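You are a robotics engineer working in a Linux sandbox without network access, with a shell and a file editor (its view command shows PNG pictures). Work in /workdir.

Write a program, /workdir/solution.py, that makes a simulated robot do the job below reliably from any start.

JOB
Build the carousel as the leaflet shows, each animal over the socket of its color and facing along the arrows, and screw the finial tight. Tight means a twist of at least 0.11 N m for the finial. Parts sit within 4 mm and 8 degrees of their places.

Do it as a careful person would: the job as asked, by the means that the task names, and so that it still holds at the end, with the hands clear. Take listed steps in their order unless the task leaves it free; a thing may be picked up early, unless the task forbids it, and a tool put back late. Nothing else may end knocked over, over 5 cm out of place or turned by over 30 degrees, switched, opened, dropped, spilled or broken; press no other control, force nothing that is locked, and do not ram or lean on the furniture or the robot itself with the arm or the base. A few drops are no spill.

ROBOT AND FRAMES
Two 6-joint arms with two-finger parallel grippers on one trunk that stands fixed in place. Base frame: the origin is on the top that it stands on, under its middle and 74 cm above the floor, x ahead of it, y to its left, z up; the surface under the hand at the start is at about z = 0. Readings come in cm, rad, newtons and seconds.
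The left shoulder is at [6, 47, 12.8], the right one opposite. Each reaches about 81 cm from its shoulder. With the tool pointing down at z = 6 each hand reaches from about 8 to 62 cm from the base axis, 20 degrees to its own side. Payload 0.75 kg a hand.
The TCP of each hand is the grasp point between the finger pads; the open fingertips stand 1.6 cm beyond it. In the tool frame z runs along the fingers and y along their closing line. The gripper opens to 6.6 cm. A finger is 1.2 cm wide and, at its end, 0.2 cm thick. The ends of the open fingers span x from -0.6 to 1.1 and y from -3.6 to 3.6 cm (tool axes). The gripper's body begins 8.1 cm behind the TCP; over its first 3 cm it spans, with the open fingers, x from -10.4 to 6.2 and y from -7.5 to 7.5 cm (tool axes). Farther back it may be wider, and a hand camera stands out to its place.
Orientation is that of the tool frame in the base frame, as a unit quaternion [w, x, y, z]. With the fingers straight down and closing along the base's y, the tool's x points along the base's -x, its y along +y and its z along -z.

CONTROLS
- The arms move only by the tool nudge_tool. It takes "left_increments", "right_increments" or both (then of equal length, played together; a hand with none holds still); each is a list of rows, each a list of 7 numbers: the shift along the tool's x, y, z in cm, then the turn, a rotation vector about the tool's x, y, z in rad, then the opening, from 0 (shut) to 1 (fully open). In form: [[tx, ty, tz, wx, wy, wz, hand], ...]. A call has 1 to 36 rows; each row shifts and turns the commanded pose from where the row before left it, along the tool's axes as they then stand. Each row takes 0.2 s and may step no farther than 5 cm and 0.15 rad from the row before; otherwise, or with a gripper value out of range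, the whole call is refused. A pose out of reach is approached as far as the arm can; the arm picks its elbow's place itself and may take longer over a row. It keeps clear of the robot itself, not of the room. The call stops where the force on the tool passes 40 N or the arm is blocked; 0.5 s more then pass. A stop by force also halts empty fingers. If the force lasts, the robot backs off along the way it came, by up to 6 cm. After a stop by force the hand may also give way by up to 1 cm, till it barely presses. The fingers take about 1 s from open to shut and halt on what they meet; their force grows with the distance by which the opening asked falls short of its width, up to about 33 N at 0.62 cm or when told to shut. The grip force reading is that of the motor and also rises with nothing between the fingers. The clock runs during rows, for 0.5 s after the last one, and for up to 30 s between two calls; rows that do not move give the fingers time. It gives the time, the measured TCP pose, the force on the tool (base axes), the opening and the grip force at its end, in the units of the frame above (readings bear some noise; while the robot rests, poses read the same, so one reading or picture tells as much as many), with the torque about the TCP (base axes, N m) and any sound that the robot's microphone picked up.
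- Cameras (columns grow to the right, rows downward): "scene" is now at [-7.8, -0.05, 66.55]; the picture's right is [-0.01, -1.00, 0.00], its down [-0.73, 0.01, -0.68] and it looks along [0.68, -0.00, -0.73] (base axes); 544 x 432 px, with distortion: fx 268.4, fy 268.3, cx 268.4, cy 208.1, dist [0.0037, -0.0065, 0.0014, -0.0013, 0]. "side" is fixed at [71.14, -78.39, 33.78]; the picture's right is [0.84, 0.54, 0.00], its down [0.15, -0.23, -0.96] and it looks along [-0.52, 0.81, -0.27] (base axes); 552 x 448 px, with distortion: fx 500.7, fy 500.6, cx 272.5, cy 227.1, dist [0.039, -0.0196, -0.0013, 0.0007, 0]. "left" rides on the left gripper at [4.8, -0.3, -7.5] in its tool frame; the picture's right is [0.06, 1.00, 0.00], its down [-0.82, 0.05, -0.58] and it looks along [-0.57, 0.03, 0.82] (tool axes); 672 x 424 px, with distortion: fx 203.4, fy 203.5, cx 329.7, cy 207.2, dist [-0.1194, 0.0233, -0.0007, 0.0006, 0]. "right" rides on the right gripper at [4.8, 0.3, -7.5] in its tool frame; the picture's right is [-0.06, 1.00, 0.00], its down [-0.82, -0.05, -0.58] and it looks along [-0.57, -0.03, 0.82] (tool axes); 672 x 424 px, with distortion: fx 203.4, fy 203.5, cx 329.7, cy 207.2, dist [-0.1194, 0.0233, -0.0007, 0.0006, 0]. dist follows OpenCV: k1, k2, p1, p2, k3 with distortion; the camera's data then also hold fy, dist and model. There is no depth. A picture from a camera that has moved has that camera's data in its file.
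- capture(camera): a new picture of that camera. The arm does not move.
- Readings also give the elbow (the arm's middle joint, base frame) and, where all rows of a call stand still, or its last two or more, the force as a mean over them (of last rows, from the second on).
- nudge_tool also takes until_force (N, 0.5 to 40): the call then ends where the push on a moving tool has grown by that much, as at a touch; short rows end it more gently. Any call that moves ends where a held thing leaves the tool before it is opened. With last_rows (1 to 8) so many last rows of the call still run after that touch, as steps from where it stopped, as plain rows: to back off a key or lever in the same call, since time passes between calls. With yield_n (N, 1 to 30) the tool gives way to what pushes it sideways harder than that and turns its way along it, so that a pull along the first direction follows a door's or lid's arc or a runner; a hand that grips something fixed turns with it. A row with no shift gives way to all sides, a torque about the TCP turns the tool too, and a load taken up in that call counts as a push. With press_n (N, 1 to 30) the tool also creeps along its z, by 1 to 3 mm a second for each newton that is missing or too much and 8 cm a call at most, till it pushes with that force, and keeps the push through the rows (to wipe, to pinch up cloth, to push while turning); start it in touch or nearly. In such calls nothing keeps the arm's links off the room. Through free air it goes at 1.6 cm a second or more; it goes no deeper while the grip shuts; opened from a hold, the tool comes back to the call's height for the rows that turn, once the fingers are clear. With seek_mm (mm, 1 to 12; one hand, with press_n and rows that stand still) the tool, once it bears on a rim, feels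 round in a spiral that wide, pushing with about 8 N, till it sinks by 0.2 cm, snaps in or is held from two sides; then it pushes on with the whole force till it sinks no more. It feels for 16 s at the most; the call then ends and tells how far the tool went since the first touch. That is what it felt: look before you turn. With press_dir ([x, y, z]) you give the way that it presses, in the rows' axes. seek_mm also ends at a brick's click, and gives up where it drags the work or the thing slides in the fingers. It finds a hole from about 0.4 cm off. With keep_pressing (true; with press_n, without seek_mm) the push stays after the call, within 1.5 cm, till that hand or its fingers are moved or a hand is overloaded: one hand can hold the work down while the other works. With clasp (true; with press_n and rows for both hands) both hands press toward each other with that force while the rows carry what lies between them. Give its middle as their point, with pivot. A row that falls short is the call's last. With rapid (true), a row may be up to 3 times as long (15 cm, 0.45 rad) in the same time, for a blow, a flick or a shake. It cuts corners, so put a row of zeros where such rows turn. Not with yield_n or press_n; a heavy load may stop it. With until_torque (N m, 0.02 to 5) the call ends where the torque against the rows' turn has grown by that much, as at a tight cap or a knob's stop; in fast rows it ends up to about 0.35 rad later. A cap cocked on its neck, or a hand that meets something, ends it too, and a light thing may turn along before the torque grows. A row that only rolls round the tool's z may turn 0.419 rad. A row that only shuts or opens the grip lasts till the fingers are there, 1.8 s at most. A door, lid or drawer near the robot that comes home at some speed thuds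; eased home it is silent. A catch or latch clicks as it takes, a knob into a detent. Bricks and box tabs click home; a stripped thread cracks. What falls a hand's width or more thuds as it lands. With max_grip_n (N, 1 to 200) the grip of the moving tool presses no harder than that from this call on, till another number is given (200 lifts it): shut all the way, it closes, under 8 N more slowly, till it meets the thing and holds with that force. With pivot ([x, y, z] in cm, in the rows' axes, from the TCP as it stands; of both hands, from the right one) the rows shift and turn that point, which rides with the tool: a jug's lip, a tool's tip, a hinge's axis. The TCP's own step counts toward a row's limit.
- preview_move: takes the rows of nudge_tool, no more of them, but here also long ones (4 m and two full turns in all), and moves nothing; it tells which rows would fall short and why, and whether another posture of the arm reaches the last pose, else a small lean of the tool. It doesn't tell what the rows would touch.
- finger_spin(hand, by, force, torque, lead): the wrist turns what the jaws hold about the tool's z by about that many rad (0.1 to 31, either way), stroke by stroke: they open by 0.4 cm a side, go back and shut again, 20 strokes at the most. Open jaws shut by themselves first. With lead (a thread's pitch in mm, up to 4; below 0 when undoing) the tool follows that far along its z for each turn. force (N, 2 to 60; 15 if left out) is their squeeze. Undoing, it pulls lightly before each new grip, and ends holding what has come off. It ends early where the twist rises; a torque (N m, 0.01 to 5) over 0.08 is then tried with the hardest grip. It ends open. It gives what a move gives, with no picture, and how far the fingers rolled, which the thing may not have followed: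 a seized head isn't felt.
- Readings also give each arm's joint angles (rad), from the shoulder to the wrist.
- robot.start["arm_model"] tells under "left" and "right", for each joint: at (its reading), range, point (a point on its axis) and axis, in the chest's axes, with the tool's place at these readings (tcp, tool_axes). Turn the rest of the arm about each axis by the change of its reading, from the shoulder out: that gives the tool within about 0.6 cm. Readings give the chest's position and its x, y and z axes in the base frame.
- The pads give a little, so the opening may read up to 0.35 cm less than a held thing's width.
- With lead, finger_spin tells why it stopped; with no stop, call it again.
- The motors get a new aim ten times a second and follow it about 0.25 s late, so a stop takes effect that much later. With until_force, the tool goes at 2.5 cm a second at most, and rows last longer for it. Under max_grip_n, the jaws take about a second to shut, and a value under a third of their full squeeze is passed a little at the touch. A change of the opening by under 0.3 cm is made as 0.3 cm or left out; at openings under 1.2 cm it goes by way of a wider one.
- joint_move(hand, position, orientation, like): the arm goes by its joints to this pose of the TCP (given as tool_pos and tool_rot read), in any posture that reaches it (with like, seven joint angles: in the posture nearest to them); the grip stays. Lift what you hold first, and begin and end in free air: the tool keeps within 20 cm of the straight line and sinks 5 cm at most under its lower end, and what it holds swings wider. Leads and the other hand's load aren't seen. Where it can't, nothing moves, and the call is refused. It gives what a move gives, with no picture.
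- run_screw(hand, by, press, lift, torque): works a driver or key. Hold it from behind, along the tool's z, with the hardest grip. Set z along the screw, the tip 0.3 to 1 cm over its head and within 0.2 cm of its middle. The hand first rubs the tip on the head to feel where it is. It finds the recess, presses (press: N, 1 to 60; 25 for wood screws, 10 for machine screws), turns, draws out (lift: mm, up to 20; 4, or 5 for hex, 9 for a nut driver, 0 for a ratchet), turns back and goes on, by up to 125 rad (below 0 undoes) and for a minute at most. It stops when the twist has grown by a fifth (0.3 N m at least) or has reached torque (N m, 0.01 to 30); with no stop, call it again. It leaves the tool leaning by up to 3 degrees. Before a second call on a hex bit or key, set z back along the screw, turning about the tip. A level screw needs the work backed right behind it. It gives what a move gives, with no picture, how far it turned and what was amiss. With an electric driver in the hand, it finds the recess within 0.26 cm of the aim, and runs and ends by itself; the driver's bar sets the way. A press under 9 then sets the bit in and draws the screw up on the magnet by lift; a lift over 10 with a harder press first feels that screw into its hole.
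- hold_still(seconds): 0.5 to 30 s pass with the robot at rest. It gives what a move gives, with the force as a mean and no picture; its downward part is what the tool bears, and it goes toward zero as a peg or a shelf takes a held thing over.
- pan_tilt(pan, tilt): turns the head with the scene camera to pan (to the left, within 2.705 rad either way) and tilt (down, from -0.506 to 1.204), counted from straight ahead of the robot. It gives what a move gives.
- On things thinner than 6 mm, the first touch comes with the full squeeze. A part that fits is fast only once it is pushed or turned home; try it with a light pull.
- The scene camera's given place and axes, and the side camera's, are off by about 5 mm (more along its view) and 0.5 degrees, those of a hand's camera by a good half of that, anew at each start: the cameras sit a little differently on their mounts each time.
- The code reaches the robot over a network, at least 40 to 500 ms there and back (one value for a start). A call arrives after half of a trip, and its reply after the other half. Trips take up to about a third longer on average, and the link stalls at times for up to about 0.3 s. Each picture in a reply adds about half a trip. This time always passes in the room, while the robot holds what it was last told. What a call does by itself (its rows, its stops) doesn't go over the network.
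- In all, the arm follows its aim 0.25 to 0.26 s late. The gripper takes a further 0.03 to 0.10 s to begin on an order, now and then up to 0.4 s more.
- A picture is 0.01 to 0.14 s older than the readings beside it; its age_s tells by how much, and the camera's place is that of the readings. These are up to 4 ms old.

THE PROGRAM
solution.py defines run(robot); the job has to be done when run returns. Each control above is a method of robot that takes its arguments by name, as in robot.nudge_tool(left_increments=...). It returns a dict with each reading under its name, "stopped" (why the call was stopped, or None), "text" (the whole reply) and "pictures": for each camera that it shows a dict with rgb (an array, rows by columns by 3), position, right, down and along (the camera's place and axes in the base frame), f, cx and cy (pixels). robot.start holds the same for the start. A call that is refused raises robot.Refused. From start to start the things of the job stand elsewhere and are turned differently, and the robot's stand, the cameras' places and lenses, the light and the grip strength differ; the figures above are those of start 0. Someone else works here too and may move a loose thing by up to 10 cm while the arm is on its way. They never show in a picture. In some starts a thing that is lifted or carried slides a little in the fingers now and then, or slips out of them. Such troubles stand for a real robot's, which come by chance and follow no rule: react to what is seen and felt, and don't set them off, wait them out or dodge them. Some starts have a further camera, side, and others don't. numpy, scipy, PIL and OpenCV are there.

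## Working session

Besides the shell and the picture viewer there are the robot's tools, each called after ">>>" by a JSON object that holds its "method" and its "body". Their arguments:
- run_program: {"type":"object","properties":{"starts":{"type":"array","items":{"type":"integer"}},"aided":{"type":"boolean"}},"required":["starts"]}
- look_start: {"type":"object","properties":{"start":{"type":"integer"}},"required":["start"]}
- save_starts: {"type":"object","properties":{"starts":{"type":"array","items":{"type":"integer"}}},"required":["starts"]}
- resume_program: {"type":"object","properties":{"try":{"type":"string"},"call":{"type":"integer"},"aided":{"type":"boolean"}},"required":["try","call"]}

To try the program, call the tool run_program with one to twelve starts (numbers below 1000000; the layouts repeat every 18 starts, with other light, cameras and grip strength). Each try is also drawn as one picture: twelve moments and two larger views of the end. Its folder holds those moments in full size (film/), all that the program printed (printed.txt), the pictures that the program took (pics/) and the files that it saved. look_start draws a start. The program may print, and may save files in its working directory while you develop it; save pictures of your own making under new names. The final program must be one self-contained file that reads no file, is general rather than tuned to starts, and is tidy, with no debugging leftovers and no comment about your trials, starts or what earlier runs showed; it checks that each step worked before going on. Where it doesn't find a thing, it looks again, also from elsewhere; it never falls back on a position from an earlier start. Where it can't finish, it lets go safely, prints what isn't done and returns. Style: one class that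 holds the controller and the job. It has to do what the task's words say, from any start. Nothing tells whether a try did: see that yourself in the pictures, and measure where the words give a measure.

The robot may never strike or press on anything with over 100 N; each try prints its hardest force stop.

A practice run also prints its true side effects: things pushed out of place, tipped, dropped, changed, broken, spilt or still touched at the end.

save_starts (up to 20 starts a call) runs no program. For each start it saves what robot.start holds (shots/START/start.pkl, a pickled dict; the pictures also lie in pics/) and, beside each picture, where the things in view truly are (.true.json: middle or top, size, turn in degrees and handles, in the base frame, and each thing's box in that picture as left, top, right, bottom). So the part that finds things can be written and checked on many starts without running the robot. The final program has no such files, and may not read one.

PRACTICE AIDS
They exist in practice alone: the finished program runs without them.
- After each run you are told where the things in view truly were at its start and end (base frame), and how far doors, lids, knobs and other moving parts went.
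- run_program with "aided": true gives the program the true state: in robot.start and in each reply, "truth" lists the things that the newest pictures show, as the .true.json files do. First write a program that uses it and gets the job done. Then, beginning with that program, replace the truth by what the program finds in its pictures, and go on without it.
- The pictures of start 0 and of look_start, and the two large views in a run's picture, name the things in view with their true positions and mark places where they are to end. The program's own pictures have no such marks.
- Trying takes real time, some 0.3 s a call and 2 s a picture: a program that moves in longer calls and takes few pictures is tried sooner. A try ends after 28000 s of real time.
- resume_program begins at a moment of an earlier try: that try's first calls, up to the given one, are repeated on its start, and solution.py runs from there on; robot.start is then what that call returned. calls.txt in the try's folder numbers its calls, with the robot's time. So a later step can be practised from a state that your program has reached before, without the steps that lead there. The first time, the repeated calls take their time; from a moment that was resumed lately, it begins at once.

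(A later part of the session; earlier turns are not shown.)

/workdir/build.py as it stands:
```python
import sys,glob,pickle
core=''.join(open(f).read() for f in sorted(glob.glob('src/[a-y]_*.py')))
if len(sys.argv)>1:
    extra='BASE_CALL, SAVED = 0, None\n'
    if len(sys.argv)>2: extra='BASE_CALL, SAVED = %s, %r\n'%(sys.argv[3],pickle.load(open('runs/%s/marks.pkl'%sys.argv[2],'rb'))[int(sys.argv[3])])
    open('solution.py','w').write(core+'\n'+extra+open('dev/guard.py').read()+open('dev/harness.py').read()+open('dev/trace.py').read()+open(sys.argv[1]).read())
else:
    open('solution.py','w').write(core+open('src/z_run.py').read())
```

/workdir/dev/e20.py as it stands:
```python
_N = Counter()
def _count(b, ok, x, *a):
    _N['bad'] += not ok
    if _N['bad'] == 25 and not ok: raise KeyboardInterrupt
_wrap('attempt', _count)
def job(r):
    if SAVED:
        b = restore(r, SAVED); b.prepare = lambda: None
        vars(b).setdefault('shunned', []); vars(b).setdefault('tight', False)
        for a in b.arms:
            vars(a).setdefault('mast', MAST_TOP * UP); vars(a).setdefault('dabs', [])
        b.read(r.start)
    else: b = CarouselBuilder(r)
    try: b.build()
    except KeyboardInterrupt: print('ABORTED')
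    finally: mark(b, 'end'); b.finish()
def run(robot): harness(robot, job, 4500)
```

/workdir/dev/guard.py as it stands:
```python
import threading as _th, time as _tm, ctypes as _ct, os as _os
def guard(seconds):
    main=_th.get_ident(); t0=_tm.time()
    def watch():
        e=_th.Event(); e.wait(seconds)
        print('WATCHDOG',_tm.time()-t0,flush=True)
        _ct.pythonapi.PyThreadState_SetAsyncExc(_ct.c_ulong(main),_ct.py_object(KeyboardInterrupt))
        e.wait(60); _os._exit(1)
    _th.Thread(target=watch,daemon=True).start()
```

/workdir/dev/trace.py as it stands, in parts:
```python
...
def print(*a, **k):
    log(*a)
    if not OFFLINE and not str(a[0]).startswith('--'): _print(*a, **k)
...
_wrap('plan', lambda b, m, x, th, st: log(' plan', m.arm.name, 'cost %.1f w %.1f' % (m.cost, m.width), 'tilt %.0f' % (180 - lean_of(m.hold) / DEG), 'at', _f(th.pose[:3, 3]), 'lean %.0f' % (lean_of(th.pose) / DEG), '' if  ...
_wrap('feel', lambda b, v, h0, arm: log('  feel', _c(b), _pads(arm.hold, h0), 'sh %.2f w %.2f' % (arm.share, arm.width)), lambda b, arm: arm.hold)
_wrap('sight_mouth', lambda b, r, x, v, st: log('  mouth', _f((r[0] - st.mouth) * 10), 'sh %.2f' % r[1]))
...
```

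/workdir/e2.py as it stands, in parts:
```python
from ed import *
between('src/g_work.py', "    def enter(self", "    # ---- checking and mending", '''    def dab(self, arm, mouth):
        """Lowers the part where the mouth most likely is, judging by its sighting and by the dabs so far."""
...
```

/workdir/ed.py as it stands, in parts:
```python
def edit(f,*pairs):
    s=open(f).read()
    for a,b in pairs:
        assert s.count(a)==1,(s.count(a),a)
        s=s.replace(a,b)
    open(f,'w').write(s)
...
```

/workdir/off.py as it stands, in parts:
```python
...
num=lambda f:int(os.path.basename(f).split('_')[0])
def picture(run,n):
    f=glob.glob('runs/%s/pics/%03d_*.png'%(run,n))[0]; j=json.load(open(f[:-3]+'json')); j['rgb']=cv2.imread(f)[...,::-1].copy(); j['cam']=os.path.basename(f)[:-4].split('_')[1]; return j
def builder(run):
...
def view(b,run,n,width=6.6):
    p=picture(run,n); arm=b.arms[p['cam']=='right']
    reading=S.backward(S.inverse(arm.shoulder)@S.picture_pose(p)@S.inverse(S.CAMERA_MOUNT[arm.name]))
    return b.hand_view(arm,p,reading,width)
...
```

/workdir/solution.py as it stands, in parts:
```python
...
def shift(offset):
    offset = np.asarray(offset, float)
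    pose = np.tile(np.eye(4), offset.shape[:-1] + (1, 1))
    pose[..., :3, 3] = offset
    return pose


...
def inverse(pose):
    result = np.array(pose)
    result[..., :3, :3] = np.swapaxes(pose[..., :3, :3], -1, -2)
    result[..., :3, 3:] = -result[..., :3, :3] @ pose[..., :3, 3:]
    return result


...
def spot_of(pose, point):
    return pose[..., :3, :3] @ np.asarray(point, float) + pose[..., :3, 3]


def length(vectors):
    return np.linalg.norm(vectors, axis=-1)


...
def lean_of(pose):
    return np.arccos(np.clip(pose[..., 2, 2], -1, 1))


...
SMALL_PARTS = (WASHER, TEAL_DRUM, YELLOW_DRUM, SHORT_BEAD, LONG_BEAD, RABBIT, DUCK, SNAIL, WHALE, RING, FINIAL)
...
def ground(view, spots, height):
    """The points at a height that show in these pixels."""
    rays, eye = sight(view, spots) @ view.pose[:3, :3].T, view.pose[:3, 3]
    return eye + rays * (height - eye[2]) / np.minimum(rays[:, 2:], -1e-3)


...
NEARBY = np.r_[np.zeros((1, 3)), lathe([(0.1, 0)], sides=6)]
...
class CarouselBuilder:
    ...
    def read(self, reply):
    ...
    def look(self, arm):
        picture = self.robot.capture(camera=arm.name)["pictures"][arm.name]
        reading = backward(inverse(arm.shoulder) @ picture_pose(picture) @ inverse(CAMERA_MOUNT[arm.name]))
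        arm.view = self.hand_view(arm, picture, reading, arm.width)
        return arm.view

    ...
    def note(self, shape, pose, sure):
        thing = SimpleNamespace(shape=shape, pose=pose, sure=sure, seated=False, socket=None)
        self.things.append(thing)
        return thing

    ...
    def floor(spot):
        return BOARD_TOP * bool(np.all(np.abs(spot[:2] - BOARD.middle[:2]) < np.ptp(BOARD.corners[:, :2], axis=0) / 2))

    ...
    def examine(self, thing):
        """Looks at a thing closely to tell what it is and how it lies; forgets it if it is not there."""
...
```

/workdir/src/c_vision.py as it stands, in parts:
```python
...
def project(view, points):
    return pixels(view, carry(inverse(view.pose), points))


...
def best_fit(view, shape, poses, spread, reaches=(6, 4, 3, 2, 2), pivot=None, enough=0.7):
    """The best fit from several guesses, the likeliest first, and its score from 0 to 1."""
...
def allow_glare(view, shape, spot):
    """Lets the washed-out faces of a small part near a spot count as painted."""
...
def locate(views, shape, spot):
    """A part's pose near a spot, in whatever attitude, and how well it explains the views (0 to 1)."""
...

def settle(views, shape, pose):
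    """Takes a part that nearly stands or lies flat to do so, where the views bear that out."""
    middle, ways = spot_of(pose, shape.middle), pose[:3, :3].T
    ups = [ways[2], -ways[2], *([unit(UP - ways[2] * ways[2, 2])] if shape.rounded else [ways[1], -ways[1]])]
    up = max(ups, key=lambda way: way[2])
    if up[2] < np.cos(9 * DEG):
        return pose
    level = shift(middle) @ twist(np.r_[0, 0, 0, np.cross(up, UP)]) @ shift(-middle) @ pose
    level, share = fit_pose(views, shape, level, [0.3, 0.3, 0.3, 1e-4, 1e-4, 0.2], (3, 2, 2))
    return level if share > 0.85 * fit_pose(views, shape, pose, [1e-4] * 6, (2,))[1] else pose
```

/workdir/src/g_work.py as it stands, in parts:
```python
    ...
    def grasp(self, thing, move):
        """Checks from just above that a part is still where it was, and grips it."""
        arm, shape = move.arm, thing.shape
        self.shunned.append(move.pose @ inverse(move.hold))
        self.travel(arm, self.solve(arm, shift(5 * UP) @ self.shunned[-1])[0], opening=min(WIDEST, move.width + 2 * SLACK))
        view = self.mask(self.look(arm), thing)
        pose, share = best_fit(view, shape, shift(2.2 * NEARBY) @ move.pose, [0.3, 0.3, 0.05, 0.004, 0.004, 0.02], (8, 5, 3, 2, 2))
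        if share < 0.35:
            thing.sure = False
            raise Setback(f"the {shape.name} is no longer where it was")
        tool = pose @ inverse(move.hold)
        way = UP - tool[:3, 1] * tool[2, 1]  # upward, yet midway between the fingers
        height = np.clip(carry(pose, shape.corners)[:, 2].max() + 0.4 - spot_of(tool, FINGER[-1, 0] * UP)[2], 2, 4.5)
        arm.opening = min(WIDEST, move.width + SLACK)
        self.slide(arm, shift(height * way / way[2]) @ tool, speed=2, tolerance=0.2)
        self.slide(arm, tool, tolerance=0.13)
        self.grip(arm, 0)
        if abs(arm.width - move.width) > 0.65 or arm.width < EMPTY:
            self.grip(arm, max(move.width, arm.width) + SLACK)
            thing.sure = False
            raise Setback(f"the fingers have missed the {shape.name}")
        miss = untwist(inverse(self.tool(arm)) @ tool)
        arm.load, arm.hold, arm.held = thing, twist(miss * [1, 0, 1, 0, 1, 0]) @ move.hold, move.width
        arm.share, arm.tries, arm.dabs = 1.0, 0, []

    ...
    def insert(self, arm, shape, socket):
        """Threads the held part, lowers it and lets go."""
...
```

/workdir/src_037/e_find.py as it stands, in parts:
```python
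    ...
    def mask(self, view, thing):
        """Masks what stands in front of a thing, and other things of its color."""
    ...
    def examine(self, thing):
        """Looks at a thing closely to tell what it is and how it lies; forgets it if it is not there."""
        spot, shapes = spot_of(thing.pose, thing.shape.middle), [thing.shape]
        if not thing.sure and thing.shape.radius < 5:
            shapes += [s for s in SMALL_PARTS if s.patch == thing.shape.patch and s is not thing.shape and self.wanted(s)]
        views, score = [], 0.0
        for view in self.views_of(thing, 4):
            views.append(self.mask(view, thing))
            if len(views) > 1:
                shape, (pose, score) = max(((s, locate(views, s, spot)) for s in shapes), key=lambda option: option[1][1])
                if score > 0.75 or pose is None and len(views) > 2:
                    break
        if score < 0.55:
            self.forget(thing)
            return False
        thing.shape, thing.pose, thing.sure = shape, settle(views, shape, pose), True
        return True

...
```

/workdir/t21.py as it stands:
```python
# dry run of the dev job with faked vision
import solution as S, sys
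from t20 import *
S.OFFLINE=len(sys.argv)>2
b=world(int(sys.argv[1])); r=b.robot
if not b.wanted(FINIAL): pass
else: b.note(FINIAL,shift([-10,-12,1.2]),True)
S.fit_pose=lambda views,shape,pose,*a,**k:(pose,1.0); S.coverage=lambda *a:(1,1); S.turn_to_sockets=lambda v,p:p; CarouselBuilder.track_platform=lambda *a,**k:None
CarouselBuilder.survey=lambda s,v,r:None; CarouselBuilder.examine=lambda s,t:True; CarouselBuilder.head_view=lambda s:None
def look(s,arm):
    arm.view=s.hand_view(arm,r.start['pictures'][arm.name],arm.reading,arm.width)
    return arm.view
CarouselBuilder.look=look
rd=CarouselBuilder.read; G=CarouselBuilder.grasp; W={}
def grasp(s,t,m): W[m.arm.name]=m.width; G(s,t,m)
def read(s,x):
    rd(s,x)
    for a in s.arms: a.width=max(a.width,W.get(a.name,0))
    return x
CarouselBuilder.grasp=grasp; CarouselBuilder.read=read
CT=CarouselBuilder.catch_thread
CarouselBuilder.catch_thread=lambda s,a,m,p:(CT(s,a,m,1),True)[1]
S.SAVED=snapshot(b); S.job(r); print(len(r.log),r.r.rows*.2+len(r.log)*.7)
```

```bash
cd /workdir; python3 t98.py 038_start113; grep -n "^class Shape\|^def make_shape\|^def shape" -A14 src/b_parts.py | head -40; sed -n '/^def paint_map/,/^def /p' src/c_vision.py
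cat > t103.py <<'E'
from off import *
run='038_start117'; b=builder(run); T=[]
for n in (1030,1032,1034,1036):
    v=view(b,run,n); x,y=S.project(v,[np.array([15.94,-25.06,1.45])@b.to_world[:3,:3].T+b.to_world[:3,3]])[0]
    T.append(cv2.resize(cv2.getRectSubPix(v.picture['rgb'][...,::-1].copy(),(70,70),(float(x),float(y))),(280,280),interpolation=cv2.INTER_CUBIC))
cv2.imwrite('v/a.png',np.hstack(T))
E
python3 t103.py
```

```text
(666, 668, 670, 672) 0 score 0.41 [ 12.92 -19.04   1.81] yaw 60 lean 0 single [0.11, 0.2, 0.36, 0.38]
(666, 668, 670, 672) 1 score 0.78 [ 12.93 -19.07   1.83] yaw 60 lean 0 single [0.77, 0.62, 0.63, 0.74]
(675, 677, 679, 681) 0 score 0.33 [ 12.96 -19.09   1.83] yaw 60 lean 0 single [0.35, 0.16, 0.04, 0.16]
(675, 677, 679, 681) 1 score 0.82 [ 12.95 -19.12   1.87] yaw 60 lean 0 single [0.7, 0.79, 0.76, 0.66]
(683, 685, 687, 689) 0 score 0.41 [ 12.94 -19.04   1.85] yaw 61 lean 0 single [0.17, 0.33, 0.3, 0.1]
(683, 685, 687, 689) 1 score 0.78 [ 12.94 -19.07   1.86] yaw 60 lean 0 single [0.75, 0.65, 0.76, 0.77]
(694, 696, 698, 700) 0 score 0.40 [ 13.   -19.07   1.83] yaw 60 lean 0 single [0.28, 0.09, 0.16, 0.37]
(694, 696, 698, 700) 1 score 0.79 [ 12.99 -19.1    1.84] yaw 60 lean 0 single [0.66, 0.81, 0.67, 0.7]
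46:def make_shape(name, coats, grips=(), rims=(), rounded=True, two_ended=False, patch=None, count=1, bounds=None, swing=1.2):
47-    """`coats` lists the convex pieces by paint, `bounds` those to keep clear of.
48-
49-    A grip is a width, its middle, its direction and a cost. `swing` is the largest turn between the pads
50-    that a picture can tell reliably.
51-    """
52-    pieces = [piece for coat in coats.values() for piece in coat]
53-    corners = np.concatenate(pieces)
54-    return SimpleNamespace(name=name, count=count, area=ConvexHull(corners).area / 4 if grips else 0,
55-                           coats=coats, patch=patch or next(iter(coats)), pieces=pieces, corners=corners,
56-                           middle=(corners.min(0) + corners.max(0)) / 2, height=corners[:, 2].max(),
57-                           radius=length(corners[:, :2]).max(), grips=grips, rims=rims, rounded=rounded,
58-                           two_ended=two_ended, bounds=bounds or pieces, swing=swing)
59-
60-
def paint_map(view, paint):
    """How much each pixel looks like a paint, from 0 to 1."""
    if paint not in view.paints:
        hue, saturation, value = np.moveaxis(view.hsv, 2, 0)
        if paint == "steel":
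            match = np.ones(value.shape)
        elif paint == "board":
            match = ramp((view.rgb[..., 2] - view.rgb[..., 0]) / (value + 0.05) / 0.08) * ramp((0.42 - saturation) / 0.1)
        elif paint == "grey":
            match = ramp((0.4 - saturation) / 0.12)
        elif paint == "white":
            match = ramp((value - 0.15) / 0.1) * ramp((0.28 - saturation) / 0.1)
        elif paint == "streak":  # white, narrow and brighter than its surroundings, but no stripe of the canopy
            scale = view.focal[0] / max(10, view.pose[2, 3])
            excess = cv2.morphologyEx(np.maximum(view.rgb.min(2), 0.4), cv2.MORPH_TOPHAT, disc(1.2 * scale))
            match = ramp((excess - 0.1) / 0.06) * paint_map(view, "white") * ~close_gaps(paint_map(view, "red") > 0.5, 4 * scale)
        elif paint == "brass":
            glint = ramp((value - 0.55) / 0.1) * ramp((saturation - 0.15) / 0.08) * ramp((11 - np.abs(hue - 57)) / 4)
            match = np.max([paint_map(view, "yellow"), glint, view.picture["rgb"].min(2) > 245], 0)
        elif paint == "striped":
            blend = ramp((22 - np.abs((hue + 180) % 360 - 180)) / 6) * ramp((saturation - 0.1) / 0.08)
            match = np.maximum(paint_map(view, "red"), ramp((value - 0.5) / 0.15) * np.maximum(blend, ramp((0.16 - saturation) / 0.08)))
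        else:
            middle, span, vivid, bright = PAINTS[paint]
            match = (ramp((span - np.abs((hue - middle + 180) % 360 - 180)) / 6)
                     * ramp((saturation - vivid) / 0.12) * ramp((value - bright) / 0.08))
        view.paints[paint] = match.astype(np.float32)
    return view.paints[paint]


def read_mask(mask, spots, border=4):
```

View /workdir/v/a.png

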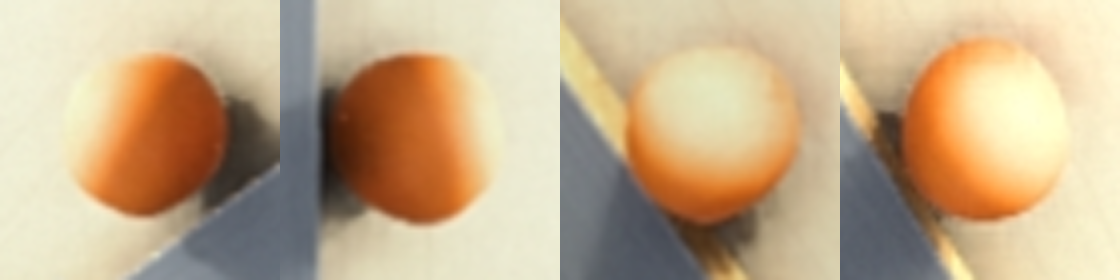

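```bash
cd /workdir; cat > p.py <<'E'
from ed import edit
edit('src/e_find.py',("""                shape, (pose, score) = max(((s, locate(views, s, spot)) for s in shapes), key=lambda option: option[1][1])
                if score > 0.75 or pose is None and len(views) > 2:
                    break
""","""                shape, pose, score = identify(views, shapes, spot)
                if score > 0.75 or pose is None and len(views) > 2:
                    break
        if 0.25 < score < 0.55 and shape in SMALL_PARTS:
            shape, pose, score = identify([allow_glare(view, shape, spot) for view in views], shapes, spot)
            score -= 0.05  # the looser colors flatter any fit
"""))
edit('src/c_vision.py',("""def settle(views, shape, pose):""","""def identify(views, shapes, spot):
    \"\"\"The shape that best explains the views near a spot, with its pose and its score.\"\"\"
    return max(((shape, *locate(views, shape, spot)) for shape in shapes), key=lambda option: option[2])


def settle(views, shape, pose):"""))
edit('src/g_work.py',("""        view = self.mask(self.look(arm), thing)
        pose, share = best_fit(view, shape, shift(2.2 * NEARBY) @ move.pose, [0.3, 0.3, 0.05, 0.004, 0.004, 0.02], (8, 5, 3, 2, 2))
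        if share < 0.35:
""","""        view = self.mask(self.look(arm), thing)
        search = shape, shift(2.2 * NEARBY) @ move.pose, [0.3, 0.3, 0.05, 0.004, 0.004, 0.02], (8, 5, 3, 2, 2)
        pose, share = best_fit(view, *search)
        if share < 0.35 and shape in SMALL_PARTS:
            pose, share = best_fit(allow_glare(view, shape, spot_of(move.pose, shape.middle)), *search)
            share -= 0.05  # the looser colors flatter any fit
        if share < 0.35:
"""))
E
python3 p.py; python3 build.py dev/e20.py; python3 - <<'E'
import sys; sys.path.insert(0,'/workdir')
import solution as S
print([(s.name,s.patch,s.patch in S.BLEACHED) for s in S.SMALL_PARTS], S.POLE in S.SMALL_PARTS, S.PLATFORM in S.SMALL_PARTS)
E
cat off.py | head -40; grep -n "no longer where" -r runs 2>/dev/null | head; ls
```

```text
[('washer', 'yellow', True), ('teal drum', 'teal', True), ('yellow drum', 'yellow', True), ('short bead', 'red', True), ('long bead', 'purple', True), ('rabbit', 'pink', True), ('duck', 'yellow', True), ('snail', 'green', True), ('whale', 'blue', True), ('crown ring', 'blue', True), ('finial', 'orange', True)] False False
# a calibrated builder from the pictures of a run that has no log
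import glob,os,json,pickle,cv2,numpy as np
import solution as S
num=lambda f:int(os.path.basename(f).split('_')[0])
def picture(run,n):
    f=glob.glob('runs/%s/pics/%03d_*.png'%(run,n))[0]; j=json.load(open(f[:-3]+'json')); j['rgb']=cv2.imread(f)[...,::-1].copy(); j['cam']=os.path.basename(f)[:-4].split('_')[1]; return j
def builder(run):
    start=pickle.load(open(sorted(glob.glob('shots/*/start.pkl'))[0],'rb'))
    files=[f for f in sorted(glob.glob('runs/%s/pics/*.png'%run),key=num) if num(f)>0]
    class R:
        class Refused(Exception): pass
        def pan_tilt(s,**k): pass
        def capture(s,camera):
            f=next(f for f in files if camera in os.path.basename(f)); files.remove(f); return {'pictures':{camera:picture(run,num(f))}}
    r=R(); r.start=start; b=S.CarouselBuilder(r); c='runs/%s/cal.pkl'%run
    b.glide=b.travel=lambda *a,**k:None
    if os.path.exists(c):
        b.to_world,b.head_gain,A=pickle.load(open(c,'rb'))
        for a,x in zip(b.arms,A): a.offsets,a.base,a.mount,a.gain=x
    else:
        b.prepare(); pickle.dump((b.to_world,b.head_gain,[(a.offsets,a.base,a.mount,a.gain) for a in b.arms]),open(c,'wb'))
    b.things=[]; return b
def view(b,run,n,width=6.6):
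    p=picture(run,n); arm=b.arms[p['cam']=='right']
    reading=S.backward(S.inverse(arm.shoulder)@S.picture_pose(p)@S.inverse(S.CAMERA_MOUNT[arm.name]))
    return b.hand_view(arm,p,reading,width)
if __name__=='__main__':
    import sys
    for run in sys.argv[1:]: b=builder(run); print(run,[np.round(a.offsets,3) for a in b.arms],[np.round(a.gain,2) for a in b.arms])
runs/022_start4/solution.py:1413:            raise Setback(f"the {shape.name} is no longer where it was")
runs/022_start4/trace.txt:209:Setback: the short bead is no longer where it was
runs/022_start4/printed.txt:7:Setback: the short bead is no longer where it was
runs/027_start10/solution.py:1434:            raise Setback(f"the {shape.name} is no longer where it was")
runs/032_start38/solution.py:1485:            raise Setback(f"the {shape.name} is no longer where it was")
runs/022_start3/solution.py:1413:            raise Setback(f"the {shape.name} is no longer where it was")
runs/022_start3/trace.txt:197:Setback: the short bead is no longer where it was
runs/022_start3/printed.txt:7:Setback: the short bead is no longer where it was
runs/035_start77/solution.py:1502:            raise Setback(f"the {shape.name} is no longer where it was")
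runs/024_start5/solution.py:1434:            raise Setback(f"the {shape.name} is no longer where it was")
build.py
cal0.pkl
cal3.pkl
cross.pkl
dbg.py
dev
e1.py
e2.py
e3.py
ed.py
fin.pkl
lib0.py
mock0.py
mont.py
o1.txt
o2.txt
o3.txt
off.py
p.py
pics
pole.pkl
pole_R.pkl
replay.py
runs
shots
solution.py
src
src_024
src_028
src_029
src_031
src_033
src_035
src_036
src_037
src_bak1
src_bak2
src_ok023
start0
t.py
t1.py
t10.py
t100.py
t101.py
t102.py
t103.py
t11.py
t12.py
t13.py
t14.py
t15.py
t16.py
t17.py
t18.py
t19.py
t2.py
t20.py
t21.py
t22.py
t23.py
t24.py
t25.py
t26.py
t27.py
t28.py
t29.py
t3.py
t30.py
t31.py
t32.py
t33.py
t34.py
t35.py
t36.py
t37.py
t38.py
t39.py
t4.py
t40.py
t41.py
t42.py
t43.py
t44.py
t45.py
t46.py
t47.py
t48.py
t49.py
t5.py
t50.py
t51.py
t52.py
t53.py
t54.py
t55.py
t56.py
t57.py
t58.py
t59.py
t6.py
t60.py
t61.py
t62.py
t63.py
t64.py
t65.py
t66.py
t67.py
t68.py
t69.py
t7.py
t70.py
t71.py
t72.py
t73.py
t74.py
t75.py
t76.py
t77.py
t78.py
t79.py
t8.py
t80.py
t81.py
t82.py
t83.py
t84.py
t85.py
t86.py
t87.py
t88.py
t89.py
t9.py
t90.py
t91.py
t92.py
t93.py
t94.py
t95.py
t96.py
t97.py
t98.py
t99.py
trace.txt
v
```

```bash
cd /workdir; timeout 200 python3 t21.py 0 | tail -5
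```

```text
Not done: the whale at the blue socket
Not done: the canopy
Not done: the crown ring
Not done: the finial
Not done: screwing the finial tight
Traceback (most recent call last):
  File "/workdir/t21.py", line 23, in <module>
    S.SAVED=snapshot(b); S.job(r); print(len(r.log),r.r.rows*.2+len(r.log)*.7)
                         ~~~~~^^^
  File "/workdir/solution.py", line 2088, in job
    try: b.build()
         ~~~~~~~^^
  File "/workdir/solution.py", line 1961, in build
    self.attempt(self.advance, shape, socket)
    ~~~~~~~~~~~~^^^^^^^^^^^^^^^^^^^^^^^^^^^^^
  File "/workdir/solution.py", line 2034, in g
    r = f(b, *a, **k)
  File "/workdir/solution.py", line 1938, in attempt
    action(*arguments)
    ~~~~~~^^^^^^^^^^^^
  File "/workdir/solution.py", line 2034, in g
    r = f(b, *a, **k)
  File "/workdir/solution.py", line 1919, in advance
    return self.insert(arm, shape, socket) if arm.load.shape is shape else self.put(arm)
           ~~~~~~~~~~~^^^^^^^^^^^^^^^^^^^^
  File "/workdir/solution.py", line 1793, in insert
    if not (self.catch_thread if shape is FINIAL else self.enter)(arm, mouth, count):
           ~~~~~~~~~~~~~~~~~~~~~~~~~~~~~~~~~~~~~~~~~~~~~~~~~~~~~~^^^^^^^^^^^^^^^^^^^
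  File "/workdir/solution.py", line 2034, in g
    r = f(b, *a, **k)
  File "/workdir/solution.py", line 1722, in enter
    self.feel(arm, entered=True)
    ~~~~~~~~~^^^^^^^^^^^^^^^^^^^
  File "/workdir/solution.py", line 2033, in g
    x = before(b, *a, **k) if before else None
        ~~~~~~^^^^^^^^^^^^
TypeError: <lambda>() got an unexpected keyword argument 'entered'
```

```bash
cd /workdir; grep -n "'feel'\|\"feel\"" dev/*.py | head; sed -i "s/lambda b, arm: arm.hold/lambda b, arm, **k: arm.hold/" dev/*.py; grep -n "feel" dev/e20.py dev/trace*.py dev/log*.py 2>/dev/null| head
```

```text
dev/trace.py:26:_wrap('feel', lambda b, v, h0, arm: log('  feel', _c(b), _pads(arm.hold, h0), 'sh %.2f w %.2f' % (arm.share, arm.width)), lambda b, arm: arm.hold)
dev/trace.py:26:_wrap('feel', lambda b, v, h0, arm: log('  feel', _c(b), _pads(arm.hold, h0), 'sh %.2f w %.2f' % (arm.share, arm.width)), lambda b, arm, **k: arm.hold)
```

```bash
cd /workdir; sed -i "s/lambda b, v, h0, arm: log('  feel'/lambda b, v, h0, arm, **k: log('  feel'/" dev/trace.py; python3 build.py dev/e20.py; cp solution.py /tmp/dev_solution.py; (timeout 200 python3 t21.py 0 | tail -5) > o1.txt 2>&1 &
cd /workdir; sleep 3; cat > t104.py <<'E'
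from off import *
import sys,time
rng=np.random.default_rng(0); t0=time.time()
for run in ('038_start113','038_start117'):
    b=builder(run); nums=[num(f) for f in glob.glob('runs/%s/pics/*.png'%run) if 'scene' not in f and 'side' not in f and num(f)>30]
    res={}
    for n in rng.choice(nums,45):
        for shape in (S.FINIAL,S.DUCK,S.WASHER,S.YELLOW_DRUM):
            v=view(b,run,n)
            spot=S.ground(v,[(rng.uniform(250,420),rng.uniform(120,260))],1.4)[0]
            if S.length(spot[:2])<11 or S.length(spot-v.pose[:3,3])>22: continue
            pose=S.shift([*spot[:2],b.floor(spot)])
            search=shape,S.shift(2.2*S.NEARBY)@pose,[0.3,0.3,0.05,0.004,0.004,0.02],(8,5,3,2,2)
            s0=S.best_fit(v,*search)[1]; s1=S.best_fit(S.allow_glare(v,shape,spot),*search)[1]
            res.setdefault(shape.name,[]).append((round(float(s1),2),round(float(s0),2),int(n)))
    for k,x in res.items(): print(run,k,len(x),sorted(x)[::-1][:4],flush=True)
print(time.time()-t0)
E
timeout 150 python3 t104.py; wait; cat o1.txt
```

```text
038_start113 finial 7 [(0.0, 0.0, 2379), (0.0, 0.0, 2206), (0.0, 0.0, 1965), (0.0, 0.0, 1498)]
038_start113 washer 8 [(0.0, 0.0, 2252), (0.0, 0.0, 2206), (0.0, 0.0, 1814), (0.0, 0.0, 1633)]
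038_start113 yellow drum 8 [(0.0, 0.0, 2379), (0.0, 0.0, 2252), (0.0, 0.0, 2206), (0.0, 0.0, 1965)]
038_start113 duck 6 [(0.01, 0.0, 400), (0.0, 0.0, 1965), (0.0, 0.0, 1693), (0.0, 0.0, 1633)]
038_start117 washer 14 [(0.05, 0.05, 2203), (0.0, 0.0, 2242), (0.0, 0.0, 1848), (0.0, 0.0, 1591)]
038_start117 yellow drum 15 [(0.01, 0.01, 305), (0.0, 0.0, 2242), (0.0, 0.0, 1912), (0.0, 0.0, 1854)]
038_start117 finial 11 [(0.01, 0.05, 2203), (0.0, 0.0, 2242), (0.0, 0.0, 1524), (0.0, 0.0, 1518)]
038_start117 duck 15 [(0.01, 0.01, 106), (0.0, 0.0, 2242), (0.0, 0.0, 2203), (0.0, 0.0, 1922)]
21.60734248161316
Setback: the finial is not tight on the ring
Setback: the finial is not tight on the ring
Setback: the finial is not tight on the ring
Not done: screwing the finial tight
2247 3875.1000000000004
```

```bash
cd /workdir; python3 build.py; cat > t105.py <<'E'
from off import *
for run,shape,groups,spot in (('038_start113',S.DUCK,[(666,668,670,672),(675,677,679,681)],(12.5,-19.7,0)),('038_start117',S.FINIAL,[(1030,1032,1034,1036),(1041,1043,1045,1047)],(15.9,-25,0))):
    b=builder(run)
    for g in groups:
        b.things=[]; t=b.note(shape,S.shift(S.spot_of(b.to_world,spot)),False)
        b.views_of=lambda thing,count:(view(b,run,n) for n in g)
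        print(run,g,b.examine(t),t.shape.name,np.round(S.spot_of(S.inverse(b.to_world)@t.pose,t.shape.middle),2),round(S.lean_of(t.pose)/S.DEG))
E
timeout 100 python3 t105.py; python3 -m pyflakes solution.py 2>/dev/null | head; python3 -c "import ast;ast.parse(open('solution.py').read())"; grep -c "" solution.py; grep -n "open(\|pickle\|truth\|trace" solution.py; awk 'length>140' solution.py | wc -l; rm -rf src_039; cp -r src src_039; md5sum solution.py
```

```text
038_start113 (666, 668, 670, 672) True duck [ 12.93 -19.07   1.83] 0
038_start113 (675, 677, 679, 681) True duck [ 12.95 -19.12   1.87] 0
038_start117 (1030, 1032, 1034, 1036) True finial [ 15.74 -24.96   1.19] 80
038_start117 (1041, 1043, 1045, 1047) True finial [ 15.95 -25.06   1.45] 0
1985
3
3969ed1b6e587b9eb6a36357b521c904  solution.py
```

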